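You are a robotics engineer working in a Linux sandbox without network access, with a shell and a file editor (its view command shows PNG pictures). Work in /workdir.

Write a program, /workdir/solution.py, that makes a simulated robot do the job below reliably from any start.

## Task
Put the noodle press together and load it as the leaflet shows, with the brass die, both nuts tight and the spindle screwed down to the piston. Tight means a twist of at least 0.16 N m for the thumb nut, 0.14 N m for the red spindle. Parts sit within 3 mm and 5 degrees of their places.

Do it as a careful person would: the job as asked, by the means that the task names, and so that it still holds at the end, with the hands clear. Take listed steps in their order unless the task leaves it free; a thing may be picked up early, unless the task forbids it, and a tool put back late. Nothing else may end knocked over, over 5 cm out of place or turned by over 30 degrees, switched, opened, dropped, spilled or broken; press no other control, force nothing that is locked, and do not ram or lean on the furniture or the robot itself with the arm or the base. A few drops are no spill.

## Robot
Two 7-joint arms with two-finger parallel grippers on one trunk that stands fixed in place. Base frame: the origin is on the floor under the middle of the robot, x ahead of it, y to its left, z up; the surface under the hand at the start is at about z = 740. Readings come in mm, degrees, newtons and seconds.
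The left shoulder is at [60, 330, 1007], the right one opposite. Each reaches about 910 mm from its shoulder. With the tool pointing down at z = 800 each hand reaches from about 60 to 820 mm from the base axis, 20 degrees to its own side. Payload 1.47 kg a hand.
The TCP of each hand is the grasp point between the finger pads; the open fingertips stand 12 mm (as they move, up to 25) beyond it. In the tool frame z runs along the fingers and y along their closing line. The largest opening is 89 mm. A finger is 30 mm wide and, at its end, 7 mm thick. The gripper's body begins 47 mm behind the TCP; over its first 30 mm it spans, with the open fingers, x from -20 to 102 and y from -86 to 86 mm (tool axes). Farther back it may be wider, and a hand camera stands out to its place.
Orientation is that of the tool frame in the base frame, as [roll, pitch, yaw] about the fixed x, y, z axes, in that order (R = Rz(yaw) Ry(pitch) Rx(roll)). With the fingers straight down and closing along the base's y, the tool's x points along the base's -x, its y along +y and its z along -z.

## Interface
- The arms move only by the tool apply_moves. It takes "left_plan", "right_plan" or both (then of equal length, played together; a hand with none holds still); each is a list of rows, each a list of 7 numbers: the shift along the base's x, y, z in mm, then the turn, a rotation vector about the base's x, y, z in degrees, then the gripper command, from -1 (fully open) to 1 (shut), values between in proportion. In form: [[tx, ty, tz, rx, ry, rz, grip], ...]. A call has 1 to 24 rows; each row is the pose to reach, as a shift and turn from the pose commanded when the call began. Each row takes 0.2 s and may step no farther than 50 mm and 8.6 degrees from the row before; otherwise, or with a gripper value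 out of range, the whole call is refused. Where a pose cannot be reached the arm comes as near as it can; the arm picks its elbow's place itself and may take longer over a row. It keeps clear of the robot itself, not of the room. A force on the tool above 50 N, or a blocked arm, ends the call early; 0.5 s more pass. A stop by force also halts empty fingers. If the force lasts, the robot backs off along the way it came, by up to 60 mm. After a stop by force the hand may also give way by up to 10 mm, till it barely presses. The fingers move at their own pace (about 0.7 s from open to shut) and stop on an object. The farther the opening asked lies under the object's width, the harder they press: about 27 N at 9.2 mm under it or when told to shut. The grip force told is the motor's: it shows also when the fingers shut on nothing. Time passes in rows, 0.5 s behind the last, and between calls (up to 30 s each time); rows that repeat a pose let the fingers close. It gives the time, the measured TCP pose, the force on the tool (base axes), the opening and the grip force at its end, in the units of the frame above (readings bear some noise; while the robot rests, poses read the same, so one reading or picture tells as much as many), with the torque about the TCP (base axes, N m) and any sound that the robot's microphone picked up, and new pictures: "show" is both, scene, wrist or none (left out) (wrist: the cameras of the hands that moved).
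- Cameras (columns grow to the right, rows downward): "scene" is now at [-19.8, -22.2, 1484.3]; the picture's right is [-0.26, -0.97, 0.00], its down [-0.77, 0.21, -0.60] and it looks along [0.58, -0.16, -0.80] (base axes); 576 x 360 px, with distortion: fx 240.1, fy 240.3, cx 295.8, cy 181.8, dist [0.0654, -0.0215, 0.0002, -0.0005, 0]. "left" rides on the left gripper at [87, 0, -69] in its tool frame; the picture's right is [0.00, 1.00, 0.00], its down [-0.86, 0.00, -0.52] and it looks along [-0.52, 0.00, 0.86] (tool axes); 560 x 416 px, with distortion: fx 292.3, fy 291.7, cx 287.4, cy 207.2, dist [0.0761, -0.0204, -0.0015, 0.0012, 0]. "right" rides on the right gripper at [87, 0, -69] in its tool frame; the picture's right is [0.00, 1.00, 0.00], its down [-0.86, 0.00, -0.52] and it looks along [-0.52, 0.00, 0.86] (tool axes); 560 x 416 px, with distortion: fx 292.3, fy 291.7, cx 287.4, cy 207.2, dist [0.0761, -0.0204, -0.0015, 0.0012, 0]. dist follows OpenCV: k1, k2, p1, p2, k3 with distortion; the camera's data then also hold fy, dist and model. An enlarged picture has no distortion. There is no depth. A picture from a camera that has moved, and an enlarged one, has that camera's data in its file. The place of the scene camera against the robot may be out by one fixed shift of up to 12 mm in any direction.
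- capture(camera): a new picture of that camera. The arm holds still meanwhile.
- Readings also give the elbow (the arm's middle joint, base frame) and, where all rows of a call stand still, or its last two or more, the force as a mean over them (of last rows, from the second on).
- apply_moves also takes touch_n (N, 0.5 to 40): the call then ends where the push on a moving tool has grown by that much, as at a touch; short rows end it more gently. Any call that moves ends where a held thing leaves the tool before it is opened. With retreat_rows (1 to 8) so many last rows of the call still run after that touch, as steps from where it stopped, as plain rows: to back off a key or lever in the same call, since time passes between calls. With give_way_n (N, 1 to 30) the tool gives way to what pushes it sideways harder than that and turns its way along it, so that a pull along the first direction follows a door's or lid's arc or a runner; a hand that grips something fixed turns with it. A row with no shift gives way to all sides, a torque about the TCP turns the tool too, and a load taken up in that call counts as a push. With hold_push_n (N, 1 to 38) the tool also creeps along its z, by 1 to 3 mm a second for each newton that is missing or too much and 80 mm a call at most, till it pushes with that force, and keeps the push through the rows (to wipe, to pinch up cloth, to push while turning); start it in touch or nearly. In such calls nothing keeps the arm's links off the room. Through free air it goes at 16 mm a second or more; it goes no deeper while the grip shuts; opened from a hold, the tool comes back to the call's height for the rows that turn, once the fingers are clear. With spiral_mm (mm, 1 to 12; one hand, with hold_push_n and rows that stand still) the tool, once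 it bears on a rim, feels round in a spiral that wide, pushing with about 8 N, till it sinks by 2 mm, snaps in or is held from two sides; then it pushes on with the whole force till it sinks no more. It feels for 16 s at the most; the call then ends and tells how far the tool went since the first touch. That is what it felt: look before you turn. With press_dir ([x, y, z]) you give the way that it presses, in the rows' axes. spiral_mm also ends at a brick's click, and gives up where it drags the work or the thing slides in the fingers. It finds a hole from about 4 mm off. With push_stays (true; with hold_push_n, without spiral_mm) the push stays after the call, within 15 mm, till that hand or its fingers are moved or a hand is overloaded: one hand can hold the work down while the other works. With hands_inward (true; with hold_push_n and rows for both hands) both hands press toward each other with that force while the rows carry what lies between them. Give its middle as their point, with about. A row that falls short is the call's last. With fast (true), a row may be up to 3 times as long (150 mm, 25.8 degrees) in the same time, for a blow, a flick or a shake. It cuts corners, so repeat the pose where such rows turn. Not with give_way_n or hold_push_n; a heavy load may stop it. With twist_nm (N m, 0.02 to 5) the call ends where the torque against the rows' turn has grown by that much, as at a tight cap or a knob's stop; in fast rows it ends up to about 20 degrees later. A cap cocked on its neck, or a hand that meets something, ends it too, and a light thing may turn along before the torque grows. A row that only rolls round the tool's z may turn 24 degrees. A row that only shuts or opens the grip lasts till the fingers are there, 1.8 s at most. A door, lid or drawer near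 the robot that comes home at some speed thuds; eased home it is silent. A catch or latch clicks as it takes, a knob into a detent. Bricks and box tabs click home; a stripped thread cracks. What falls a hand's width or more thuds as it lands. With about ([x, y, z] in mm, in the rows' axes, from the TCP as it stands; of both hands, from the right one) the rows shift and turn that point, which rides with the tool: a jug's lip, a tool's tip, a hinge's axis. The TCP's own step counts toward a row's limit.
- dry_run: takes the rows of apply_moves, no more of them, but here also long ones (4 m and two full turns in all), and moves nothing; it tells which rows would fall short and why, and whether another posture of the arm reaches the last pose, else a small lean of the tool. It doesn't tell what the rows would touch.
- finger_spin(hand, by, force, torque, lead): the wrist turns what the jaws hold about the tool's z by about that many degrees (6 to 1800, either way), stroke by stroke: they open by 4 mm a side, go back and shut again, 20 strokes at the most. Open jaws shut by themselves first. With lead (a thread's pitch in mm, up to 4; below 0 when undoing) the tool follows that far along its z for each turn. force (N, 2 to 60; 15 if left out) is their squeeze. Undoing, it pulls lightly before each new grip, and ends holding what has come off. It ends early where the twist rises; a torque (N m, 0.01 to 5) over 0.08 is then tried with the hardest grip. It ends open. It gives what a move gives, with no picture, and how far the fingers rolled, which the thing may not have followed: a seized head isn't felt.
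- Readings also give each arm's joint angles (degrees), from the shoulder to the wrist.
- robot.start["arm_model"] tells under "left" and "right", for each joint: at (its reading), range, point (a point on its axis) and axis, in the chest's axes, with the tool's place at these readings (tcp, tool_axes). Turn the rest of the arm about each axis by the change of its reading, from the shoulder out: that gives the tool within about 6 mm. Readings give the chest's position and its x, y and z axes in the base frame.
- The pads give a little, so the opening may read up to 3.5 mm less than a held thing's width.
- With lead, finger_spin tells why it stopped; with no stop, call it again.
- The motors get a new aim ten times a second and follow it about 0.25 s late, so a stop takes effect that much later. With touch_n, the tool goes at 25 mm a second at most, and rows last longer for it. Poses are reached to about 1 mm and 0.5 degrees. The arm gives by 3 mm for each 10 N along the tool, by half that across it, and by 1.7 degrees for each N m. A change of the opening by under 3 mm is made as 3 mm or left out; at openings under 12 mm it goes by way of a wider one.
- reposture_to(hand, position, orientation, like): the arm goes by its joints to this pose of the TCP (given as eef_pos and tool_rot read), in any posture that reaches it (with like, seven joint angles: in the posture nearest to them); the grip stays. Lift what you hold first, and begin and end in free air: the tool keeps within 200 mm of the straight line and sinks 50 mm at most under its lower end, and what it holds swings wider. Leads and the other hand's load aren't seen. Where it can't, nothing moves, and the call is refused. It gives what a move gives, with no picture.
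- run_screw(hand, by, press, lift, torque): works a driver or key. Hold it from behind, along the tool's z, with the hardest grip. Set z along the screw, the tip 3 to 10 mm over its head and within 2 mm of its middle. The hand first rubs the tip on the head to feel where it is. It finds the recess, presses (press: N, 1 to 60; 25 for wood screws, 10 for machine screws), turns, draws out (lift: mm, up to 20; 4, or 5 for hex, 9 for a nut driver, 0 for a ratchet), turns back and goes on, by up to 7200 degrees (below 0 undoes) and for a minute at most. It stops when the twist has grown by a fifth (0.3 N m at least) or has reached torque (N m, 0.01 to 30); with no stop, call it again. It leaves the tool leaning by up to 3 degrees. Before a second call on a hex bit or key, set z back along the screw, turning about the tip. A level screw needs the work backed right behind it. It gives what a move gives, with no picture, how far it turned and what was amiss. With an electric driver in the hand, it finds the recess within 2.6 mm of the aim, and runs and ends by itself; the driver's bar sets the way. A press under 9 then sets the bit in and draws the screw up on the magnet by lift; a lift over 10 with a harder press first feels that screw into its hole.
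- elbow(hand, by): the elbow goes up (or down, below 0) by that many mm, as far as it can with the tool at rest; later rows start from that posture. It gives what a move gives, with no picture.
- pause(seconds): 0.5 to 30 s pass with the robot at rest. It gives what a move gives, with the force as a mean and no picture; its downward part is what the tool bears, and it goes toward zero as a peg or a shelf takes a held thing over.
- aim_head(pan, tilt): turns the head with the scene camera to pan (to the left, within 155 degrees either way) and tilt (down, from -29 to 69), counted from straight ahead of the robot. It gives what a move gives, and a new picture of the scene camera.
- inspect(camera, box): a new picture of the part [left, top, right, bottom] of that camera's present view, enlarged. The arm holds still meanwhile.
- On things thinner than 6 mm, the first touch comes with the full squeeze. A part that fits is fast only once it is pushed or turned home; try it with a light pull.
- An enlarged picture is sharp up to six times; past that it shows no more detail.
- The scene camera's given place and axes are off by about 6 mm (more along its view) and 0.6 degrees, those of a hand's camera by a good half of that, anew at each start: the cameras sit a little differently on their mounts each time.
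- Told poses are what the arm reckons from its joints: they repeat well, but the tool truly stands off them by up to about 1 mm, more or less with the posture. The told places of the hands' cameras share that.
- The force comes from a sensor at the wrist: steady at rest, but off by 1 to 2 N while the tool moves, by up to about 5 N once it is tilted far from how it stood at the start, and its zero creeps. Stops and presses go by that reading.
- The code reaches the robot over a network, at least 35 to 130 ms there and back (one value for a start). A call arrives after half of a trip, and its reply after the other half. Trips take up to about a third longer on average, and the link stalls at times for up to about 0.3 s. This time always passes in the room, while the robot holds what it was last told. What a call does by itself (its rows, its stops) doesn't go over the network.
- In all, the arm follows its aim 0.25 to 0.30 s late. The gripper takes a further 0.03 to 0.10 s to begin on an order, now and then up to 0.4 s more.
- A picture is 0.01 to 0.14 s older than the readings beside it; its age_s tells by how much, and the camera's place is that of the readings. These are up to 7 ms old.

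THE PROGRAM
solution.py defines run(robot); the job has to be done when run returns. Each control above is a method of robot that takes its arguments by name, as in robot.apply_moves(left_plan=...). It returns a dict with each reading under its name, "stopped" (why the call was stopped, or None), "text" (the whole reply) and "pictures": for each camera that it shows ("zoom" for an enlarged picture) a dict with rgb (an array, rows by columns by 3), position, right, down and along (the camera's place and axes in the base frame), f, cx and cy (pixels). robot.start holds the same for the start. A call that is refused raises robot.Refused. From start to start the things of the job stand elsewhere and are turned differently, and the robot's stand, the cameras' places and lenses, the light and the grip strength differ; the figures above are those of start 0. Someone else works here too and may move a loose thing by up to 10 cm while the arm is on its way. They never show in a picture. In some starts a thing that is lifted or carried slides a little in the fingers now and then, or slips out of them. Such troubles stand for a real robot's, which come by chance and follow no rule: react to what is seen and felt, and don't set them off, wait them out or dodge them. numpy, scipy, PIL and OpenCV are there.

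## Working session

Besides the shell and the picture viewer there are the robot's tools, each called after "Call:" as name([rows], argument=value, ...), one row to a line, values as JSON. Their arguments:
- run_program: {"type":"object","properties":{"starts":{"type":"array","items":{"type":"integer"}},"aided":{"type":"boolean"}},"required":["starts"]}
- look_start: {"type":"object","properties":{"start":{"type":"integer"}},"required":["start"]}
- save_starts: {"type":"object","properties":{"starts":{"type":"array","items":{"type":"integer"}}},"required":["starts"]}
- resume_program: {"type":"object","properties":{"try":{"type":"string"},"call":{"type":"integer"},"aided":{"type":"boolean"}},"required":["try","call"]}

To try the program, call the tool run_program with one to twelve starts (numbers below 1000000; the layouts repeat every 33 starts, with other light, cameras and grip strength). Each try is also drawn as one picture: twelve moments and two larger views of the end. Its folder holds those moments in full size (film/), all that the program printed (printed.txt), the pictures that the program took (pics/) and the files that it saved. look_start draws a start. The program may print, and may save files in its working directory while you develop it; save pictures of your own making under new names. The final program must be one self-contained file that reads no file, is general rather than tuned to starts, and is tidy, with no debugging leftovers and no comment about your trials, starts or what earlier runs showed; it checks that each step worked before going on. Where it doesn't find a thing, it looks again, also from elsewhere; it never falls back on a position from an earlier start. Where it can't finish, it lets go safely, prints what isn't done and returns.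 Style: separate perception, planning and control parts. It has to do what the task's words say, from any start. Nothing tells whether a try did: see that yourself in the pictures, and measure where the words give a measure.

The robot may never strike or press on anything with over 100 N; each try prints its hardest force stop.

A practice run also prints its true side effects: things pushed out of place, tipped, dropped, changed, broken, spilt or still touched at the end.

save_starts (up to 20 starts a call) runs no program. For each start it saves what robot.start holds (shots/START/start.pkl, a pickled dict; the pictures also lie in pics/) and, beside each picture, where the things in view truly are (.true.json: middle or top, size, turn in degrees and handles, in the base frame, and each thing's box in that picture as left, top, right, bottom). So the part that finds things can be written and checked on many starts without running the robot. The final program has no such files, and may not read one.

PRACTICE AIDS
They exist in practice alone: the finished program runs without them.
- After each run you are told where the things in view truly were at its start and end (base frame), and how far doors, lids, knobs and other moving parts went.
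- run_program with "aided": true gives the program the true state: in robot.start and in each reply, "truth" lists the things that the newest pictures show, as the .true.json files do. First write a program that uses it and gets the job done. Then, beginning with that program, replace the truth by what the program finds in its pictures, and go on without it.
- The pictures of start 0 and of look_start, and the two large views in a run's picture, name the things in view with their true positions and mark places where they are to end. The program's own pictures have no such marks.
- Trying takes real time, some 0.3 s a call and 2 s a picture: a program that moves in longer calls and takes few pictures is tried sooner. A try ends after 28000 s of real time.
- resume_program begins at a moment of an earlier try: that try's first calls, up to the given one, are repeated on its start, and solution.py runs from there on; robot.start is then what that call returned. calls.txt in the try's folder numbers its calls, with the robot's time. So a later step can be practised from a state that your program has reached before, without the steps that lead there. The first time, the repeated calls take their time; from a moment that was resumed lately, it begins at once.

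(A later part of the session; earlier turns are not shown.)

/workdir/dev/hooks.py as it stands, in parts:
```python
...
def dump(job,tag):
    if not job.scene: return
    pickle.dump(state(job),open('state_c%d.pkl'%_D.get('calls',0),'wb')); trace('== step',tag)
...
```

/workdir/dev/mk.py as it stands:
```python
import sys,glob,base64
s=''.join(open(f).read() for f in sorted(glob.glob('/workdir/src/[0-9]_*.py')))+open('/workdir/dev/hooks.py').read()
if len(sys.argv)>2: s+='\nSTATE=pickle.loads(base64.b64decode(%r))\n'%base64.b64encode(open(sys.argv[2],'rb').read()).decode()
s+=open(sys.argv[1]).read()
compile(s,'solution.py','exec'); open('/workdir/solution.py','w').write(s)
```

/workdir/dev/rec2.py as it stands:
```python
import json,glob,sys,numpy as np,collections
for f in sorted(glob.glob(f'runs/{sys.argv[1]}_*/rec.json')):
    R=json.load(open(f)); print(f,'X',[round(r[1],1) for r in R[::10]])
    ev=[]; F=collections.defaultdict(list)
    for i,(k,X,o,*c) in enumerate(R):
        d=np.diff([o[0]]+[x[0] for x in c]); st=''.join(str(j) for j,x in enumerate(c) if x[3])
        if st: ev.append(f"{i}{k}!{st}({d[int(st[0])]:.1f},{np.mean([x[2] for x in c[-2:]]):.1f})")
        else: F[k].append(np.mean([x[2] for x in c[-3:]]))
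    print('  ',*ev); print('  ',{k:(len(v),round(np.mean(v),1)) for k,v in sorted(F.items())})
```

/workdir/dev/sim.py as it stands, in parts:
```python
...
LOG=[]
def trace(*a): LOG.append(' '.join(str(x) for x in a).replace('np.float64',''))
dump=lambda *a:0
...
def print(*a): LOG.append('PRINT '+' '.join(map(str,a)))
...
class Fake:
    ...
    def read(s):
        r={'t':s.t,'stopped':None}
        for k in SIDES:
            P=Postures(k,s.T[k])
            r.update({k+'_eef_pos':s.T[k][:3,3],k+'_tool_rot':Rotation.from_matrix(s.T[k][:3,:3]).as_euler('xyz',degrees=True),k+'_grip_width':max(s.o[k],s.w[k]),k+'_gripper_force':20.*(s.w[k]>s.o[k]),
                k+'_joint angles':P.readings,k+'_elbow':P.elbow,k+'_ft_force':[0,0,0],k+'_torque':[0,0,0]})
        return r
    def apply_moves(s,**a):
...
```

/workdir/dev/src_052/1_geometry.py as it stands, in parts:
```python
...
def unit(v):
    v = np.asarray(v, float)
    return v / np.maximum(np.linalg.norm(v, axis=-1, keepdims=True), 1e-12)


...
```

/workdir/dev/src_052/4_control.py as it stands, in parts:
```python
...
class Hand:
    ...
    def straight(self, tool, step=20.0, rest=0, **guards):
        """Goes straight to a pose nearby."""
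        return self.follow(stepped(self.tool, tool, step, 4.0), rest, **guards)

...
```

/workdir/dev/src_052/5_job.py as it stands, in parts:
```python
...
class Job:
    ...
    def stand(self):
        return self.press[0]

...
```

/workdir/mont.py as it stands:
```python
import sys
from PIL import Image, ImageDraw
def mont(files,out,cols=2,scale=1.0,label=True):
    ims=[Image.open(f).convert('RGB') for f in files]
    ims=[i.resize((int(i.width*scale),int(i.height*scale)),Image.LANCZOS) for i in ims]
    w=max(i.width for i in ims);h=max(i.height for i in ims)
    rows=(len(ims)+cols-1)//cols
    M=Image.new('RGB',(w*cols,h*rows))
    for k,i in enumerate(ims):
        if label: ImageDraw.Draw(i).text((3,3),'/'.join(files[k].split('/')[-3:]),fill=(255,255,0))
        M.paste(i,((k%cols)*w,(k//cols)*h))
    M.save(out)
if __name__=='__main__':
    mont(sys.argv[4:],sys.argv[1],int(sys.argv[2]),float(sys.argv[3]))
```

Call:
run_program(starts=[106,64,17], aided=true)

```text
start 106: the program crashed; ended at 760 s after 509 calls; force stops 0; side effects: none; picture: runs/062_start106/film.png
truly, at the start (base frame, mm): noodle press stand middle [534.0, 280.0, 847.0], turned -69.0 degrees; noodle dish middle [351.0, 393.0, 759.0], turned -7.0 degrees; wooden cradle middle [513.0, 577.0, 748.0], turned 137.0 degrees; brass die middle [322.0, 515.0, 750.0], turned -59.0 degrees; steel barrel middle [662.0, 309.0, 775.0], turned 25.0 degrees; rice dough middle [629.0, -154.0, 766.0], turned 108.0 degrees; piston middle [375.0, 242.0, 757.0], turned -52.0 degrees; cross bar middle [557.0, 98.0, 749.0], turned 24.0 degrees; thumb nut middle [441.0, 29.0, 748.0], turned 14.0 degrees; thumb nut middle [721.0, 139.0, 748.0], turned -67.0 degrees;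 red spindle middle [701.0, -132.0, 756.0], turned 92.0 degrees; dough board middle [526.0, -106.0, 742.0], turned -75.0 degrees; spindle rest middle [696.0, -47.0, 755.0], turned -75.0 degrees; slotted steel die middle [333.0, 618.0, 750.0], turned -75.0 degrees
truly, at the end (base frame, mm): noodle press stand middle [534.0, 280.0, 847.0], turned -69.0 degrees; noodle dish middle [351.0, 393.0, 759.0], turned -7.0 degrees; wooden cradle middle [513.0, 577.0, 748.0], turned 137.0 degrees; brass die middle [322.0, 515.0, 750.0], turned -59.0 degrees; steel barrel middle [662.0, 309.0, 775.0], turned 25.0 degrees; rice dough middle [632.0, -152.0, 766.0], turned 116.0 degrees; piston middle [375.0, 242.0, 757.0], turned -52.0 degrees; cross bar middle [557.0, 98.0, 749.0], turned 24.0 degrees; thumb nut middle [441.0, 29.0, 748.0], turned 14.0 degrees; thumb nut middle [721.0, 139.0, 748.0], turned -67.0 degrees; red spindle middle [701.0, -132.0, 756.0], turned 92.0 degrees; dough board middle [526.0, -106.0, 742.0], turned -75.0 degrees; spindle rest middle [696.0, -47.0, 755.0], turned -75.0 degrees
right

start 64: the program crashed; ended at 752 s after 511 calls; force stops 0; side effects: none; picture: runs/062_start64/film.png
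truly, at the start (base frame, mm): noodle press stand middle [507.0, 79.0, 847.0], turned -149.0 degrees; noodle dish middle [433.0, 268.0, 759.0], turned -56.0 degrees; wooden cradle middle [584.0, 361.0, 748.0], turned -92.0 degrees; brass die middle [442.0, 376.0, 750.0], turned -88.0 degrees; steel barrel middle [342.0, -287.0, 775.0], turned 62.0 degrees; rice dough middle [735.0, -249.0, 766.0], turned 117.0 degrees; piston middle [421.0, -195.0, 757.0], turned -11.0 degrees; cross bar middle [546.0, -393.0, 749.0], turned 6.0 degrees; thumb nut middle [506.0, -203.0, 748.0], turned 13.0 degrees; thumb nut middle [593.0, -97.0, 748.0], turned -49.0 degrees; red spindle middle [446.0, -91.0, 756.0], turned -24.0 degrees; dough board middle [436.0, -285.0, 742.0], turned -91.0 degrees; spindle rest middle [616.0, -273.0, 755.0], turned -91.0 degrees; slotted steel die middle [441.0, 465.0, 750.0], turned -91.0 degrees; noodle press leaflet middle [831.0, 231.0, 873.0], turned -78.0 degrees
truly, at the end (base frame, mm): noodle press stand middle [507.0, 79.0, 847.0], turned -149.0 degrees; noodle dish middle [433.0, 268.0, 759.0], turned -56.0 degrees; wooden cradle middle [584.0, 361.0, 748.0], turned -92.0 degrees; brass die middle [442.0, 376.0, 750.0], turned -88.0 degrees; steel barrel middle [342.0, -287.0, 775.0], turned 62.0 degrees; rice dough middle [752.0, -250.0, 766.0], turned 129.0 degrees; piston middle [421.0, -195.0, 757.0], turned -11.0 degrees; cross bar middle [546.0, -393.0, 749.0], turned 6.0 degrees; thumb nut middle [506.0, -203.0, 748.0], turned 13.0 degrees; thumb nut middle [593.0, -97.0, 748.0], turned -49.0 degrees; red spindle middle [446.0, -91.0, 756.0], turned -24.0 degrees; spindle rest middle [616.0, -273.0, 755.0], turned -91.0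 degrees; dough board middle [436.0, -285.0, 742.0], turned -91.0 degrees
right

start 17: the program crashed; ended at 780 s after 511 calls; force stops 0; side effects: none; picture: runs/062_start17/film.png
truly, at the start (base frame, mm): noodle press stand middle [606.0, 147.0, 847.0], turned -86.0 degrees; noodle dish middle [564.0, 319.0, 759.0], turned -88.0 degrees; wooden cradle middle [719.0, 437.0, 748.0], turned 58.0 degrees; brass die middle [511.0, 415.0, 750.0], turned -85.0 degrees; steel barrel middle [590.0, -50.0, 775.0], turned -133.0 degrees; rice dough middle [645.0, -318.0, 766.0], turned 89.0 degrees; piston middle [738.0, 124.0, 757.0], turned 46.0 degrees; cross bar middle [671.0, -82.0, 749.0], turned 85.0 degrees; thumb nut middle [770.0, -63.0, 748.0], turned 80.0 degrees; thumb nut middle [504.0, 93.0, 748.0], turned -55.0 degrees; red spindle middle [557.0, -265.0, 759.0], turned 63.0 degrees; dough board middle [587.0, -241.0, 742.0], turned -88.0 degrees; slotted steel die middle [558.0, 509.0, 750.0], turned -88.0 degrees
truly, at the end (base frame, mm): noodle press stand middle [606.0, 147.0, 847.0], turned -86.0 degrees; noodle dish middle [564.0, 319.0, 759.0], turned -88.0 degrees; wooden cradle middle [719.0, 437.0, 748.0], turned 58.0 degrees; brass die middle [511.0, 415.0, 750.0], turned -85.0 degrees; steel barrel middle [590.0, -50.0, 775.0], turned -133.0 degrees; rice dough middle [648.0, -317.0, 766.0], turned 79.0 degrees; piston middle [738.0, 124.0, 757.0], turned 46.0 degrees; cross bar middle [671.0, -82.0, 749.0], turned 85.0 degrees; thumb nut middle [770.0, -63.0, 748.0], turned 80.0 degrees; thumb nut middle [504.0, 93.0, 748.0], turned -55.0 degrees; red spindle middle [557.0, -265.0, 759.0], turned 63.0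 degrees; dough board middle [587.0, -241.0, 742.0], turned -88.0 degrees; spindle rest middle [766.0, -220.0, 755.0], turned -88.0 degrees
right
```

```bash
cd /workdir && cp dev/sol_052.py solution.py; python3 dev/rec2.py 062 | sed 's/np.float64//g'
```

```text
runs/062_start106/rec.json X [34.2, 34.2, 31.5, 31.5, 31.5, 30.2, 30.2, 31.5, 31.5, 31.5, 31.5]
   10K!1(1.1,0.1)
   {'A': (15, (0.1)), 'K': (44, (0.4)), 'M': (25, (0.1)), 'N': (25, (0.1))}
runs/062_start17/rec.json X [34.2, 34.2, 34.2, 31.5, 31.5, 30.2, 30.2, 31.5, 31.5, 31.5, 31.5]
   27K!1(1.2,0.1)
   {'A': (15, (0.0)), 'K': (44, (0.8)), 'M': (25, (0.1)), 'N': (25, (0.1))}
runs/062_start64/rec.json X [34.2, 31.5, 31.5, 31.5, 31.5, 30.2, 30.2, 31.5, 31.5, 31.5, 31.5]
   5K!1(0.8,0.1)
   {'A': (15, (0.3)), 'K': (44, (0.4)), 'M': (25, (0.3)), 'N': (25, (0.1))}
```

```bash
cd /workdir && python3 - <<'EOF'
import json
for s,n in ((106,12),(17,29),(64,7)):
    R=json.load(open(f'runs/062_start{s}/rec.json'))
    print(s,' | '.join(f"{r[3][0]-r[2][0]:.1f} "+' '.join(f"{x[1]}/{x[2]}{'!'*x[3]}" for x in (r[3],r[5])) for r in R[:n]))
EOF
```

```text
106 1.6 34.8/2.0 34.8/2.2 | 1.7 34.8/2.6 34.8/2.0 | 1.6 34.8/2.1 34.8/1.9 | 2.0 35.5/3.2 35.3/1.2 | 2.0 36.5/1.1 36.5/1.0 | 1.9 36.5/0.5 36.0/0.3 | 1.6 34.8/1.7 34.8/1.5 | 2.0 36.5/0.6 36.5/0.6 | 1.6 36.7/0.0 34.8/1.2 | 1.4 34.3/1.3 34.3/1.8 | 1.9 37.2/1.0 35.5/0.0 | 1.4 31.7/0.0 31.7/0.1
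17 1.7 35.3/2.7 34.6/2.2 | 2.0 36.4/0.4 36.4/0.6 | 2.5 36.4/0.7 36.4/0.1 | 1.4 35.3/1.5 35.3/1.2 | 1.4 34.6/2.1 34.6/2.2 | 1.4 35.3/1.6 35.3/1.1 | 1.6 34.6/1.9 34.6/1.8 | 1.9 36.4/1.0 36.4/0.8 | 1.4 34.6/1.0 34.6/1.3 | 1.4 34.6/1.9 34.6/1.7 | 1.5 35.3/1.7 35.3/1.6 | 2.0 36.4/0.5 36.4/0.4 | 1.4 34.6/1.2 34.6/1.4 | 1.5 34.3/1.9 34.3/1.7 | 2.6 36.8/0.2 45.5/0.1 | 1.4 34.3/1.7 34.3/2.0 | 2.2 36.0/3.1 35.7/0.4 | 2.2 36.0/3.4 36.0/0.8 | 1.7 34.3/1.4 34.3/1.1 | 1.4 34.6/1.4 34.6/1.5 | 1.9 34.3/2.0 34.3/1.8 | 1.4 34.6/1.2 34.6/0.7 | 2.0 36.4/1.1 36.4/0.7 | 1.4 34.6/0.8 34.6/0.7 | 1.4 34.3/1.4 34.3/1.6 | 1.6 33.9/1.8 33.9/1.0 | 1.9 36.4/0.8 36.4/0.7 | 2.1 37.1/0.8 36.0/0.0 | 2.2 33.9/0.1 33.9/0.0
64 1.4 34.8/2.9 34.8/2.0 | 1.9 36.4/1.7 36.4/1.4 | 2.6 36.0/3.2 36.0/1.7 | 1.9 36.0/0.4 36.0/0.9 | 1.4 34.4/1.5 34.4/1.5 | 2.1 35.6/7.5 36.0/0.1 | 1.4 31.2/0.6 34.0/0.1
```

```bash
cd /workdir && python3 - <<'EOF'
s=open('dev/x12.py').read()
i=s.index("    X=34.2")
s=s[:i]+'''    X=35.5; home=hand.tool; away=unit((home[:3,3]-job.stand.centre)*(0,1,0))
    for i in range(60):
        r=['A',X,to(53.4),to(X),to(X,1),to(X,1)]
        if i%6==5:
            P=[(0,z) for z in (10,20,30,40,55,75,90)]+[(y,90) for y in (8,30,62,84,92,84,62,30,8,0)]+[(0,z) for z in (70,45,20,8,2,0)]
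            s=robot.apply_moves(**{S+'_plan':[[*(away*y)[:2],z,0,0,y/5,1-2*X/89.] for y,z in P]})
            r[0]='L'; r.append([s['t'],s[S+'_grip_width'],s[S+'_gripper_force'],bool(s['stopped'])])
            if s['stopped']: print(i,s['stopped'][:70],r[-1])
            hand.asked=X; hand.straight(home,10)
            to(53.4); q=[t for t in robot.inspect(camera=S,box=[100,100,460,368])['truth'] if t['name']=='rice dough']
            print(i,[(t['centre'],t['size'],t['tilt']) for t in q])
            if not q or q[0]['tilt']>10: rec.append(r); json.dump(rec,open('rec.json','w')); break
        rec.append(r); json.dump(rec,open('rec.json','w'))
    to(53.4); print(S); import sys; sys.stdout.flush()
    os._exit(1)
'''
open('dev/x12.py','w').write(s)
EOF
python3 dev/mk.py dev/x12.py
```

```text
(no output)
```

Call:
run_program(starts=[106,64,17], aided=true)

```text
start 106: the program crashed; ended at 169 s after 100 calls; force stops 0; side effects: none; picture: runs/063_start106/film.png
truly, at the start (base frame, mm): noodle press stand middle [534.0, 280.0, 847.0], turned -69.0 degrees; noodle dish middle [351.0, 393.0, 759.0], turned -7.0 degrees; wooden cradle middle [513.0, 577.0, 748.0], turned 137.0 degrees; brass die middle [322.0, 515.0, 750.0], turned -59.0 degrees; steel barrel middle [662.0, 309.0, 775.0], turned 25.0 degrees; rice dough middle [629.0, -154.0, 766.0], turned 108.0 degrees; piston middle [375.0, 242.0, 757.0], turned -52.0 degrees; cross bar middle [557.0, 98.0, 749.0], turned 24.0 degrees; thumb nut middle [441.0, 29.0, 748.0], turned 14.0 degrees; thumb nut middle [721.0, 139.0, 748.0], turned -67.0 degrees; red spindle middle [701.0, -132.0, 756.0], turned 92.0 degrees; dough board middle [526.0, -106.0, 742.0], turned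 -75.0 degrees; spindle rest middle [696.0, -47.0, 755.0], turned -75.0 degrees; slotted steel die middle [333.0, 618.0, 750.0], turned -75.0 degrees
truly, at the end (base frame, mm): noodle press stand middle [534.0, 280.0, 847.0], turned -69.0 degrees; noodle dish middle [351.0, 393.0, 759.0], turned -7.0 degrees; wooden cradle middle [513.0, 577.0, 748.0], turned 137.0 degrees; brass die middle [322.0, 515.0, 750.0], turned -59.0 degrees; steel barrel middle [662.0, 309.0, 775.0], turned 25.0 degrees; rice dough middle [657.0, -190.0, 758.0], turned 35.0 degrees; piston middle [375.0, 242.0, 757.0], turned -52.0 degrees; cross bar middle [557.0, 98.0, 749.0], turned 24.0 degrees; thumb nut middle [441.0, 29.0, 748.0], turned 14.0 degrees; thumb nut middle [721.0, 139.0, 748.0], turned -67.0 degrees; red spindle middle [701.0, -132.0, 756.0], turned 92.0 degrees; dough board middle [526.0, -106.0, 742.0], turned -75.0 degrees; spindle rest middle [696.0, -47.0, 755.0], turned -75.0 degrees
5 [([631.0, -153.0, 766.0], [39.0, 39.0, 53.0], 0)]
11 [([657.0, -190.0, 758.0], [39.0, 39.0, 53.0], 90)]
right

start 64: the program crashed; ended at 417 s after 326 calls; force stops 0; side effects: none; picture: runs/063_start64/film.png
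truly, at the start (base frame, mm): noodle press stand middle [507.0, 79.0, 847.0], turned -149.0 degrees; noodle dish middle [433.0, 268.0, 759.0], turned -56.0 degrees; wooden cradle middle [584.0, 361.0, 748.0], turned -92.0 degrees; brass die middle [442.0, 376.0, 750.0], turned -88.0 degrees; steel barrel middle [342.0, -287.0, 775.0], turned 62.0 degrees; rice dough middle [735.0, -249.0, 766.0], turned 117.0 degrees; piston middle [421.0, -195.0, 757.0], turned -11.0 degrees; cross bar middle [546.0, -393.0, 749.0], turned 6.0 degrees; thumb nut middle [506.0, -203.0, 748.0], turned 13.0 degrees; thumb nut middle [593.0, -97.0, 748.0], turned -49.0 degrees; red spindle middle [446.0, -91.0, 756.0], turned -24.0 degrees; dough board middle [436.0, -285.0, 742.0], turned -91.0 degrees; spindle rest middle [616.0, -273.0, 755.0], turned -91.0 degrees; slotted steel die middle [441.0, 465.0, 750.0], turned -91.0 degrees; noodle press leaflet middle [831.0, 231.0, 873.0], turned -78.0 degrees
truly, at the end (base frame, mm): noodle press stand middle [507.0, 79.0, 847.0], turned -149.0 degrees; noodle dish middle [433.0, 268.0, 759.0], turned -56.0 degrees; wooden cradle middle [584.0, 361.0, 748.0], turned -92.0 degrees; brass die middle [442.0, 376.0, 750.0], turned -88.0 degrees; steel barrel middle [342.0, -287.0, 775.0], turned 62.0 degrees; rice dough middle [677.0, -329.0, 766.0], turned 117.0 degrees; piston middle [421.0, -195.0, 757.0], turned -11.0 degrees; cross bar middle [546.0, -393.0, 749.0], turned 6.0 degrees; thumb nut middle [506.0, -203.0, 748.0], turned 13.0 degrees; thumb nut middle [593.0, -97.0, 748.0], turned -49.0 degrees; red spindle middle [446.0, -91.0, 756.0], turned -24.0 degrees; spindle rest middle [616.0, -273.0, 755.0], turned -91.0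 degrees; dough board middle [436.0, -285.0, 742.0], turned -91.0 degrees
5 [([677.0, -329.0, 766.0], [39.0, 39.0, 53.0], 0)]
11 [([677.0, -329.0, 766.0], [39.0, 39.0, 53.0], 0)]
17 [([677.0, -329.0, 766.0], [39.0, 39.0, 53.0], 0)]
23 [([677.0, -329.0, 766.0], [39.0, 39.0, 53.0], 0)]
29 [([677.0, -329.0, 766.0], [39.0, 39.0, 53.0], 0)]
35 [([677.0, -329.0, 766.0], [39.0, 39.0, 53.0], 0)]
41 [([677.0, -329.0, 766.0], [39.0, 39.0, 53.0], 0)]
47 [([677.0, -329.0, 766.0], [39.0, 39.0, 53.0], 0)]
53 [([677.0, -329.0, 766.0], [39.0, 39.0, 53.0], 0)]
59 [([677.0, -329.0, 766.0], [39.0, 39.0, 53.0], 0)]
right

start 17: the program crashed; ended at 438 s after 326 calls; force stops 0; side effects: none; picture: runs/063_start17/film.png
truly, at the start (base frame, mm): noodle press stand middle [606.0, 147.0, 847.0], turned -86.0 degrees; noodle dish middle [564.0, 319.0, 759.0], turned -88.0 degrees; wooden cradle middle [719.0, 437.0, 748.0], turned 58.0 degrees; brass die middle [511.0, 415.0, 750.0], turned -85.0 degrees; steel barrel middle [590.0, -50.0, 775.0], turned -133.0 degrees; rice dough middle [645.0, -318.0, 766.0], turned 89.0 degrees; piston middle [738.0, 124.0, 757.0], turned 46.0 degrees; cross bar middle [671.0, -82.0, 749.0], turned 85.0 degrees; thumb nut middle [770.0, -63.0, 748.0], turned 80.0 degrees; thumb nut middle [504.0, 93.0, 748.0], turned -55.0 degrees; red spindle middle [557.0, -265.0, 759.0], turned 63.0 degrees; dough board middle [587.0, -241.0, 742.0], turned -88.0 degrees; slotted steel die middle [558.0, 509.0, 750.0], turned -88.0 degrees
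truly, at the end (base frame, mm): noodle press stand middle [606.0, 147.0, 847.0], turned -86.0 degrees; noodle dish middle [564.0, 319.0, 759.0], turned -88.0 degrees; wooden cradle middle [719.0, 437.0, 748.0], turned 58.0 degrees; brass die middle [511.0, 415.0, 750.0], turned -85.0 degrees; steel barrel middle [590.0, -50.0, 775.0], turned -133.0 degrees; rice dough middle [651.0, -318.0, 766.0], turned 79.0 degrees; piston middle [738.0, 124.0, 757.0], turned 46.0 degrees; cross bar middle [671.0, -82.0, 749.0], turned 85.0 degrees; thumb nut middle [770.0, -63.0, 748.0], turned 80.0 degrees; thumb nut middle [504.0, 93.0, 748.0], turned -55.0 degrees; red spindle middle [557.0, -265.0, 759.0], turned 63.0 degrees; dough board middle [587.0, -241.0, 742.0], turned -88.0 degrees; spindle rest middle [766.0, -220.0, 755.0], turned -88.0 degrees
5 [([646.0, -318.0, 766.0], [39.0, 39.0, 53.0], 0)]
11 [([645.0, -318.0, 766.0], [39.0, 39.0, 53.0], 0)]
17 [([646.0, -318.0, 766.0], [39.0, 39.0, 53.0], 0)]
23 [([648.0, -318.0, 766.0], [39.0, 39.0, 53.0], 0)]
29 [([650.0, -318.0, 766.0], [39.0, 39.0, 53.0], 0)]
35 [([650.0, -318.0, 766.0], [39.0, 39.0, 53.0], 0)]
41 [([650.0, -318.0, 766.0], [39.0, 39.0, 53.0], 0)]
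47 stopped in row 23 (right hand): the held thing left the tool; the comm [368.1, 34.3, 1.8, True]
47 [([651.0, -317.0, 766.0], [39.0, 39.0, 53.0], 0)]
53 [([650.0, -317.0, 766.0], [39.0, 39.0, 53.0], 0)]
59 [([651.0, -318.0, 766.0], [39.0, 39.0, 53.0], 0)]
right
```

```bash
cd /workdir && cp dev/sol_052.py solution.py; cat > dev/rec3.py <<'EOF'
import json,glob,sys,numpy as np
for f in sorted(glob.glob(f'runs/{sys.argv[1]}_*/rec.json')):
    R=json.load(open(f))
    print(f,' '.join(f"{np.mean([x[2] for x in r[4:]]):.1f}"+(f"!{r[3][0]-r[2][0]:.1f}s" if any(x[3] for x in r[3:]) else '') for r in R))
EOF
python3 dev/rec3.py 063
```

```text
runs/063_start106/rec.json 2.2 1.5 1.3!1.6s 1.3 0.7!1.7s 1.4 0.5!1.7s 0.9 1.1 1.6 0.9 0.5
runs/063_start17/rec.json 2.3 1.9 2.5 1.5 2.6 1.4!1.5s 1.6 1.4 1.2 1.2 1.3 1.3 1.4 1.6 1.8 1.6!1.7s 1.2 1.7 1.1 1.1 1.1 2.0 1.1 0.7!1.8s 1.5 1.6 1.2 1.5 1.1 0.6 1.4 1.4 0.6!1.6s 1.0 0.9!1.8s 1.0 0.7 1.7 1.5 1.9 0.8 1.1 1.1!1.6s 1.1!1.6s 0.8 1.0 1.4 1.7!1.2s 1.0 0.5!2.0s 0.8 1.5 0.6 1.4 1.1!1.6s 0.8 0.6!1.7s 0.7 0.9 1.2
runs/063_start64/rec.json 0.1 0.1 0.1 0.1 0.1 0.1 0.1 0.2 0.1 0.1 0.1 0.1 0.1 0.0 0.1 0.1 0.1 0.1 0.1 0.0 0.1 0.1 0.1 0.0 0.2 0.1 0.0 0.0 0.1 0.0 0.1 0.1 0.1 0.1 0.1 0.1 0.1 0.1 0.1 0.1 0.1 0.0 0.1 0.1 0.1 0.0 0.1 0.0 0.2 0.1 0.1 0.0 0.1 0.0 0.1 0.1 0.1 0.1 0.1 0.1
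```

```bash
cd /workdir && ls runs/043_start106/film runs/043_start106 | tr '\n' ' '; head -3 runs/044_start106/calls.txt; wc -l runs/044_start106/calls.txt; python3 - <<'EOF'
import json,glob
fs=sorted(glob.glob('runs/043_start106/pics/*.json'))
print(len(fs)); print(list(json.load(open(fs[40])).keys()))
print(' '.join(f.split('/')[-1][:-10] for f in fs))
EOF
sed -n 130,260p runs/043_start106/calls.txt | awk '{printf "%s:%s:%s ", $1,$2,substr($4,1,3)}'
```

```text
runs/043_start106: calls.txt film film.png pics printed.txt solution.py  runs/043_start106/film: 00_0s.png 01_39s.png 02_79s.png 03_162s.png 04_227s.png 05_316s.png 06_439s.png 07_606s.png 08_795s.png 09_993s.png 10_1163s.png 11_1322s.png 1 5.4 s apply_moves
2 7.4 s apply_moves
3 12.9 s apply_moves
196 runs/044_start106/calls.txt
118
['position', 'right', 'down', 'along', 'f', 'cx', 'cy', 'age_s']
000 000_ 000_ 008_ 009 013 015 019 021 028 030 035 037 041_ 042 043 044 045 046 047 048 051 062 063 064 067 076 079 080 085 089 090 094 102 104 105 121 125 126 129 137 141 142 147 151 152 154 162 164 165 176 179 180 184 191 201 202 205 212 222 223 227 245 246 250 266 267 272 283 288 295 296 300 301 303 317 318 320 328 330 331 340 343 344 347 354 356 357 365 369 370 372 379 383 384 390 408 409 518 519 522 529 533 534 539 556 557 669 670 674 681 685 686 698 713 714 795 796
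130:247.4:app 131:250.4:app 132:251.2:app 133:252.3:app 134:253.7:app 135:255.3:app 136:255.4:ins 137:260.0:app 138:260.1:ins 139:260.6:ins 140:261.7:app 141:262.6:app 142:263.6:app 143:266.2:app 144:267.3:app 145:268.3:app 146:269.3:app 147:270.4:app 148:271.4:app 149:271.5:ins 150:274.0:app 151:275.9:app 152:275.9:ins 153:276.4:ins 154:281.7:app 155:283.0:rep 156:283.1:ins 157:284.4:app 158:287.6:app 159:288.4:app 160:289.4:app 161:290.9:app 162:292.6:app 163:292.7:ins 164:297.4:app 165:298.5:app 166:299.5:app 167:300.5:app 168:301.5:app 169:302.9:app 170:304.8:app 171:308.6:app 172:308.7:ins 173:310.5:ins 174:315.9:app 175:316.0:ins 176:317.2:app 177:320.2:app 178:321.1:app 179:322.1:app 180:323.3:app 181:324.9:app 182:325.0:ins 183:327.2:app 184:328.2:app 185:329.2:app 186:330.3:app 187:331.3:app 188:332.5:app 189:334.3:app 190:338.1:app 191:338.2:ins 192:339.6:ins 193:346.1:app 194:347.6:app 195:348.9:rep 196:349.0:ins 197:350.2:app 198:353.4:app 199:354.3:app 200:355.3:app 201:356.5:app 202:358.1:app 203:359.1:app 204:360.3:app 205:361.4:app 206:362.4:app 207:363.6:app 208:365.4:app 209:371.1:app 210:371.9:app 211:373.3:rep 212:373.4:ins 213:374.7:ins 214:381.1:app 215:382.3:app 216:383.9:rep 217:383.9:ins 218:385.2:app 219:388.2:app 220:389.1:app 221:390.1:app 222:391.3:app 223:392.7:app 224:393.7:app 225:394.7:app 226:395.8:app 227:396.8:app 228:398.0:app 229:399.8:app 230:405.4:app 231:406.8:rep 232:406.9:ins 233:408.5:ins 234:415.0:app 235:416.2:app 236:417.7:rep 237:417.8:ins 238:419.1:app 239:422.1:app 240:423.0:app 241:424.0:app 242:425.2:app 243:426.3:app 244:427.3:app 245:428.4:app 246:429.4:app 247:430.4:app 248:430.5:ins 249:436.6:app 250:439.2:app 251:441.6:app 252:441.7:ins 253:443.2:app 254:444.2:app 255:445.2:app 256:446.3:app 257:447.5:app 258:449.3:app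 259:449.4:ins 260:449.6:ins 
```

```bash
cd /workdir && python3 mont.py /tmp/m.png 6 0.42 $(for n in 184 191 201 202 205 212 222 223 227 245 246 250 266 267 272 283 288 295; do ls runs/043_start106/pics/${n}_*.png; done)
```

```text
(no output)
```

View /tmp/m.png

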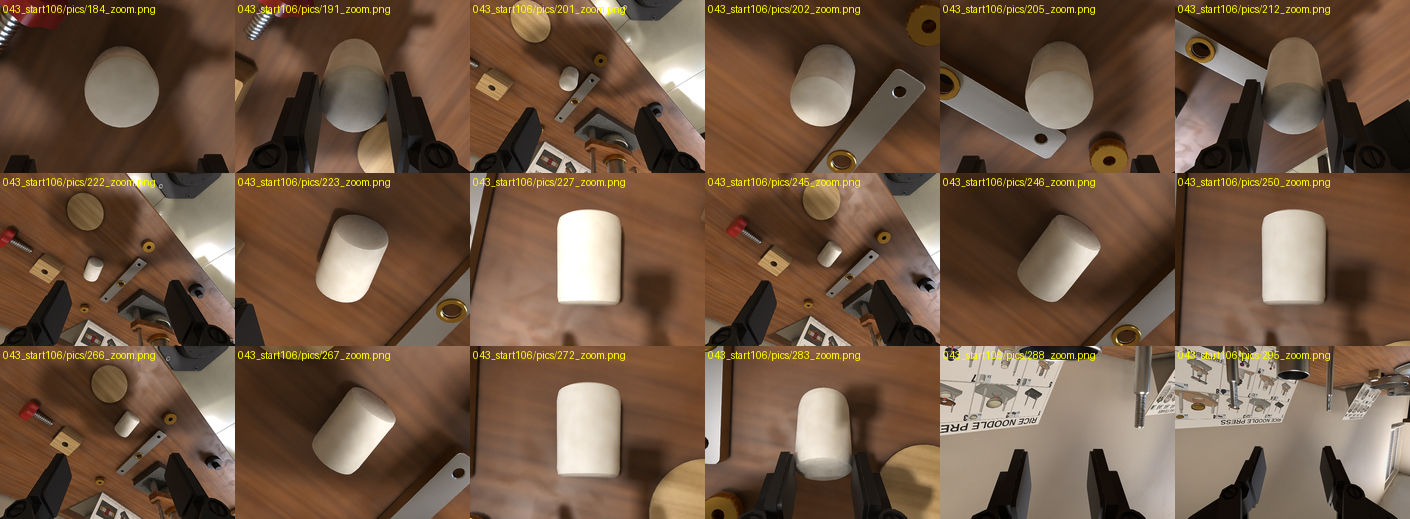

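```bash
cd /workdir && grep -n "DOUGH" src/1_geometry.py src/2_perception.py src/3_planning.py; grep -n "close_on\|is_holding" src/*.py dev/x11.py; grep -n "def lean" -A4 src/1_geometry.py; grep -n "def nearest_twin" -A14 src/*.py; cat dev/ed.py
```

```text
src/1_geometry.py:436:STAND, DISH, CRADLE, BARREL, DOUGH = model_stand(), model_dish(), model_cradle(), model_barrel(), model_dough()
src/2_perception.py:412:    if shape is DOUGH or any(other.shape is BOARD and other.distance(guess.skin).min() < 3 for other in others):
src/2_perception.py:506:ON_TABLE = [STAND, DISH, CRADLE, DIE, STEEL_DIE, BARREL, DOUGH, PISTON, BAR, NUT, NUT, SPINDLE, REST, BOARD]
src/3_planning.py:172:           DOUGH: [Pinch(pose(), 41, 51, 39.4, 0), Pinch(pose(), 20, 33, 39.4, 3),
src/3_planning.py:227:    if shape is DOUGH and frame[:3, 2] @ like[:3, 2] < -0.5:
src/3_planning.py:252:        if shape is DOUGH and lean(frame) > 45 and not grips:  # held gently by one end, it would swing down
src/4_control.py:188:    def is_holding(self):
src/4_control.py:195:    def close_on(self, shape, tool, width):
src/4_control.py:206:        if soft and not self.is_holding() or abs(self.opening + soft * DOUGH_SQUEEZE - width) > 6.0:
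src/5_job.py:288:        hand.close_on(thing.shape, thing.frame @ way.grip.frame, way.grip.width)
src/5_job.py:373:        taker.close_on(seen.shape, seen.frame @ grip.frame, grip.width)
src/5_job.py:550:            if hand.is_holding() and not hand.draw_out(aim(rise)[2, 3]):
src/5_job.py:619:        hand.close_on(step.shape, thing.frame @ plan.grip.frame, plan.grip.width)
src/5_job.py:692:            elif not hand.is_holding():
93:def lean(frame):
94-    return angle_between(frame[:3, 2], Z)
95-
96-
97-def circle(radius, centre=(0.0, 0.0), count=72):
src/3_planning.py:225:def nearest_twin(shape, frame, like):
src/3_planning.py-226-    """Of the frames in which a shape looks the same, the one that is turned least against another."""
src/3_planning.py-227-    if shape is DOUGH and frame[:3, 2] @ like[:3, 2] < -0.5:
src/3_planning.py-228-        frame = frame @ pose(2 * shape.middle, rotation(X * 180))
src/3_planning.py-229-    if not shape.period:
src/3_planning.py-230-        return rolled_like(frame, like)
src/3_planning.py-231-    yaw = bearing(frame[:3, :3].T @ rolled_like(frame, like)[:3, 0])
src/3_planning.py-232-    return frame @ turn(Z * shape.period * round(yaw / shape.period))
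src/3_planning.py-233-
src/3_planning.py-234-
src/3_planning.py-235-class Holds:
src/3_planning.py-236-    """The ways for each hand to hold a shape at a frame, coming along the tool's axis and leaving with it by a shift.
src/3_planning.py-237-
src/3_planning.py-238-    The same holds serve to take a thing and, the other way round, to put it. upright weighs the tool's tilt;
src/3_planning.py-239-    a threaded thing is best held so that the camera looks down on it and the hand can go on to turn it clockwise;
class Ed:
    def __init__(s,p): s.p='/workdir/'+p; s.s=open(s.p).read()
    def __enter__(s): return s
    def __exit__(s,t,*a):
        if t is None: open(s.p,'w').write(s.s)
    def r(s,a,b):
        assert a in s.s,a
        s.s=s.s.replace(a,b)
    def span(s,a,b,new):
        i=s.s.index(a); j=s.s.index(b,i) if b else len(s.s); s.s=s.s[:i]+new+s.s[j:]
```

```bash
cd /workdir && sed -n 160,335p src/3_planning.py; sed -n 428,446p src/1_geometry.py; cat src/0_head.py
```

```text
    return np.where(gaps < 1.0, np.inf, 2.0 * np.exp(-np.maximum(gaps, 0) / 4.0)).sum(-1)


# --- grips -----------------------------------------------------------------------------------

# Where the pads can bear on a shape: a frame whose y is the closing line, the stretch of its z that they can
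# touch, the width there, and a cost.
Pinch = collections.namedtuple("Pinch", "frame low high width cost")
PINCHES = {DISH: [Pinch(pose((0, 42.2, 32), rotation(X * -8)), -7, 6, 6.5, 0), Pinch(pose(), 0, 6, 54, 2)],
           CRADLE: [Pinch(pose((0, 28.8, 0)), 1, 15, 18.5, 0.3), Pinch(pose(), 1, 15, 76, 0)],
           DIE: [Pinch(pose(), 8, 19, 57, 0)],
           BARREL: [Pinch(pose(), 1, 69, 48, 0), Pinch(pose((22.5, 0, 35), rotation(X * 90)), -7, 7, 70, 3)],
           DOUGH: [Pinch(pose(), 41, 51, 39.4, 0), Pinch(pose(), 20, 33, 39.4, 3),
                   Pinch(pose((0, 0, 26.5), rotation(X * 90)), -8, 8, 53, 3)],
           PISTON: [Pinch(pose(), 18, 33, 18, 0), Pinch(pose(), 2, 15, 41.6, 1),
                    Pinch(pose((0, 0, 17), rotation(X * 90)), -8, 8, 34, 3)],
           BAR: [Pinch(pose((x, 0, 0)), 0, 14, 28, abs(x) / 20) for x in (0, -32, 32)]
           + [Pinch(pose((32, 0, 7), rotation(X * 90)), -14, 14, 14, 3)],
           NUT: [Pinch(pose(), 7.5, 16, 29.6, 0), Pinch(pose((0, 0, 8.5), rotation(X * 90)), -9, 9, 17, 3)],
           SPINDLE: [Pinch(pose(), 49, 62, 42, 0), Pinch(pose(), 4, 42, 14, 0)]}
PITCHES = sorted({*range(-180, 180, 15), -37, -22, -10, -5, 5, 10, 22, 37})
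Grip = collections.namedtuple("Grip", "frame width cost family")


def roomy_opening(width):
    return min(width + 14.0, FULL_OPENING)


@functools.lru_cache(None)
def grips_of(shape):
    """All ways to hold a shape, as tool poses in its frame; the members of a family differ only by a small shift."""
    grips = []
    for number, pinch in enumerate(PINCHES[shape]):
        heights = np.arange(pinch.low + 0.25, pinch.high, 0.5)
        line = carry(pinch.frame, heights[:, None] * Z)
        for pitch, flip in itertools.product(PITCHES, (0, 180)):
            attitude = pinch.frame @ pose(Z * heights.mean(),
                                          rotation(Y * pitch) @ rotation(X * 180) @ rotation(Z * flip))
            for aside, depth in itertools.product((0, -8, 8), np.arange(-18, 22.1, 2.0)):
                tool = attitude @ pose((aside, 0, depth - fingertip(pinch.width)))
                on_pad = carry(inverse(tool), line) - Z * fingertip(pinch.width)
                borne = 0.5 * ((np.abs(on_pad[:, 0]) < 13) & (on_pad[:, 2] < -1) & (on_pad[:, 2] > -34)).sum()
                if borne >= 4 and (aside == 0 or abs(wrap(2 * pitch)) > 20):
                    cost = pinch.cost + 16 / min(borne, 22) + 0.03 * abs(aside) + 0.01 * abs(depth - 8)
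                    grips.append(Grip(tool, pinch.width, cost, (number, pitch, flip)))
    free = []
    for grip in grips:
        centres, radii = gripper_at(np.array([grip.frame, backed(grip.frame, 15), backed(grip.frame, 35)]),
                                    roomy_opening(grip.width))
        closed, _ = gripper_at(grip.frame, grip.width)
        free.append((shape.distance(centres) - radii).min() > 1.0 and (shape.distance(closed) - radii).min() > -1.5)
    return [grip for grip, ok in zip(grips, free) if ok]


def symmetries(shape, spacing=15):
    """Turns that leave a shape the same to the fingers."""
    return np.array([turn(Z * yaw) for yaw in range(0, 360, 180 if shape.period == 180 else spacing)])


def rolled_like(frame, like):
    """A frame turned about its own z so that it differs least from another."""
    across = frame[:3, :3].T @ like[:3, :3]
    return frame @ turn(Z * math.degrees(math.atan2(across[1, 0] - across[0, 1], across[0, 0] + across[1, 1])))


def nearest_twin(shape, frame, like):
    """Of the frames in which a shape looks the same, the one that is turned least against another."""
    if shape is DOUGH and frame[:3, 2] @ like[:3, 2] < -0.5:
        frame = frame @ pose(2 * shape.middle, rotation(X * 180))
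    if not shape.period:
        return rolled_like(frame, like)
    yaw = bearing(frame[:3, :3].T @ rolled_like(frame, like)[:3, 0])
    return frame @ turn(Z * shape.period * round(yaw / shape.period))


class Holds:
    """The ways for each hand to hold a shape at a frame, coming along the tool's axis and leaving with it by a shift.

    The same holds serve to take a thing and, the other way round, to put it. upright weighs the tool's tilt;
    a threaded thing is best held so that the camera looks down on it and the hand can go on to turn it clockwise;
    slack (0 to 1) gives up margins; spacing is the angle between the holds around a round thing.
    """

    def __init__(self, scene, shape, frame, shift, skip=(), grips=None, upright=1.0, threaded=False, slack=0.0,
                 spacing=15):
        self.scene, self.shape, self.shift, self.skip, self.grips = scene, shape, shift, skip, grips or grips_of(shape)
        self.threaded, self.slack = threaded, slack
        self.frames = frame @ symmetries(shape, spacing)
        self.tools = tools = self.frames[None] @ np.array([grip.frame for grip in self.grips])[:, None]
        tips = np.array([gripper_balls(round(grip.width))[0][:10] for grip in self.grips])
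        tilts, slants = np.degrees(np.arccos(np.clip(-np.array([tools, tools @ CAMERA_AT])[..., 2, 2], -1, 1)))
        awkward, live = upright * (tilts / 25) ** 2 + threaded * np.maximum(slants - 55, 0) / 2, tilts < 80
        if shape is DOUGH and lean(frame) > 45 and not grips:  # held gently by one end, it would swing down
            live &= np.array([[grip.family[0] > 0] for grip in self.grips])
        self.floor = np.full(live.shape, np.inf)
        self.floor[live] = self._crowding(carry(tools[live], tips[np.nonzero(live)[0]])[:, None], 3.2)
        live = np.isfinite(self.floor)
        self.costs, self._exact = {}, {}
        for side in SIDES:
            there = Postures(side, tools[live])
            strain = np.max([there.strain(slack), Postures(side, shifted(tools[live], shift)).strain(slack),
                             Postures(side, backed(tools[live], HOVER)).strain(min(0.5 + slack, 1.0))], axis=0)
            self.costs[side] = np.full(live.shape, np.inf)
            self.costs[side][live] = (strain + awkward[live] + (there.reach / 900) ** 2
                                      + ((there.joints[:, 6] + 90 * threaded) / 200) ** 2)

    def _crowding(self, centres, radii, share=1.0):
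        """The cost of the narrowest gaps on ways of sets of balls."""
        return crowding(self.scene.gaps(centres, radii, self.skip).min(1) * share + 3.0 * self.slack)

    def shun(self, tries):
        """Makes holds dearer by how often they have been tried, counted by hand and family."""
        for side in SIDES:
            self.costs[side] += np.array([[0.7 * tries[side, grip.family] ** 2] for grip in self.grips])
        return self

    def bounds(self, side):
        """For each grip and frame, a cost that the hold can't go under."""
        return self.costs[side] + self.floor

    def exact(self, side, number):
        """The costs of the holds with one grip, for each of the frames in which the shape looks the same."""
        if (side, number) not in self._exact:
            costs = self._exact[side, number] = self.costs[side][number].copy()
            live = np.isfinite(costs)
            if live.any():
                tools, width = self.tools[number, live], self.grips[number].width
                coming = np.stack([backed(tools, way) for way in np.linspace(0, HOVER, 5)], 1)
                leaving = np.stack([shifted(tools, shift)
                                    for shift in np.linspace(0, self.shift, 2 + int(length(self.shift) / 20))], 1)
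                arm = Postures(side, np.concatenate([coming[:, ::4], leaving[:, -1:]], 1))
                costs[live] += self._crowding(*arm.balls(), 0.5)
                costs[live] += np.maximum(self._crowding(*gripper_at(coming, roomy_opening(width))),
                                          self._crowding(*gripper_at(leaving, width)))
        return self._exact[side, number]

    def best(self, side, number):
        costs = self.exact(side, number)
        if self.threaded:
            costs = costs + np.mean([np.minimum(np.roll(costs, 1 + count), 20) for count in range(len(costs) // 6)],
                                    axis=0) / 2
        return costs.min(), self.frames[costs.argmin()]


CARE = [{}, {"spacing": 5}, {"spacing": 5, "slack": 0.7}]  # how holds are sought, from the usual way to the last resort
Carry = collections.namedtuple("Carry", "cost side grip frames")


def best_carries(ends, sides=SIDES, count=1):
    """The cheapest ways to hold a shape with one grip at each of the given Holds, at most one per hand and family."""
    grips, queue = ends[0].grips, []
    for side in sides:
        bounds = sum(holds.bounds(side).min(1) for holds in ends) + [grip.cost for grip in grips]
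        queue += [(bounds[number], side, number) for number in np.flatnonzero(np.isfinite(bounds))]
    found, tries = {}, collections.Counter()
    for bound, side, number in sorted(queue):
        if sum(way.cost <= bound for way in found.values()) >= count:
            break
        key = side, grips[number].family
        tries[key] += 1
        if tries[key] <= 6:
            costs, frames = zip(*[holds.best(side, number) for holds in ends])
            cost = grips[number].cost + sum(costs)
            if cost < (found[key].cost if key in found else np.inf):
                found[key] = Carry(cost, side, grips[number], frames)
    return sorted(found.values(), key=lambda way: way.cost)[:count]


def free_spots(scene, shape, tilt, skip, count, near=None):
    """Frames in which a shape can lie on the table with room around it, near a point or within both hands' reach."""
    places = np.array(list(itertools.product(range(320, 800, 30), range(-520, 600, 30))), float)
    yaws = shape.yaws(tilt, 45 if tilt % 180 else 30)
    frames = np.array([shape.resting(tilt, yaw, place) for place in places for yaw in yaws])
    skin = carry(frames, shape.skin[::3])
    room = scene.gaps(skin, 35.0, skip)[:, 1:].min(1) + 35.0
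    room[carry(inverse(scene.table.frame), skin)[..., 0].min(1) < 35 - TABLE_DEPTH / 2] = 0
    spots = [(x, y, 0) for x in (front + 20, -front - 25) for y in np.linspace(right + 25, 450, 10)]
    spots += [(x, right + 25, 0) for x in np.linspace(-270, 270, 7)]
    solids = [lambda p: np.minimum(-front - p[..., 0], p[..., 1] - right) + 5,
              block((front, 740, -50), (-front, 1500, 110))]
    return Shape("table", solids, [edges], (), [np.array(spots)], "teak", 360)


LEAFLET, TABLE = model_leaflet(), model_table()
STAND, DISH, CRADLE, BARREL, DOUGH = model_stand(), model_dish(), model_cradle(), model_barrel(), model_dough()
DIE, STEEL_DIE = model_die("brass die", "brass"), model_die("steel die", "steel")
PISTON, BAR, NUT, SPINDLE = model_piston(), model_bar(), model_nut(), model_spindle()
REST, BOARD = model_rest(), model_board()

# The gripper, in the tool frame.
FULL_OPENING = 89.0
CAMERA_AT = pose((87, 0, -69), np.array([[0, 1, 0], [-0.8555, 0, -0.5179], [-0.5179, 0, 0.8555]]).T)


def fingertip(opening):
"""Puts the rice noodle press together and loads it, in the order of its leaflet.

The file has five parts:
  geometry    frames, and models of the parts, the gripper and the room
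  perception  finds the parts in pictures by laying their models over the edges seen
  planning    postures, clearances, grasps and routes
  control     arm motions, guarded descents, gripping and screwing
  the job     the leaflet's steps, each with its check and its remedies

Lengths are in mm, angles in degrees, poses are 4 x 4 matrices in the base frame.
"""
import collections
import contextlib
import functools
import itertools
import math

import cv2
import numpy as np
from numpy.lib.stride_tricks import sliding_window_view
from scipy.spatial.distance import cdist
from scipy.spatial.transform import Rotation


class Trouble(Exception):
    """A step didn't work; the text says what was seen or felt. If it is final, another try won't help."""

    def __init__(self, text, final=False):
        super().__init__(text)
        self.final = final
```

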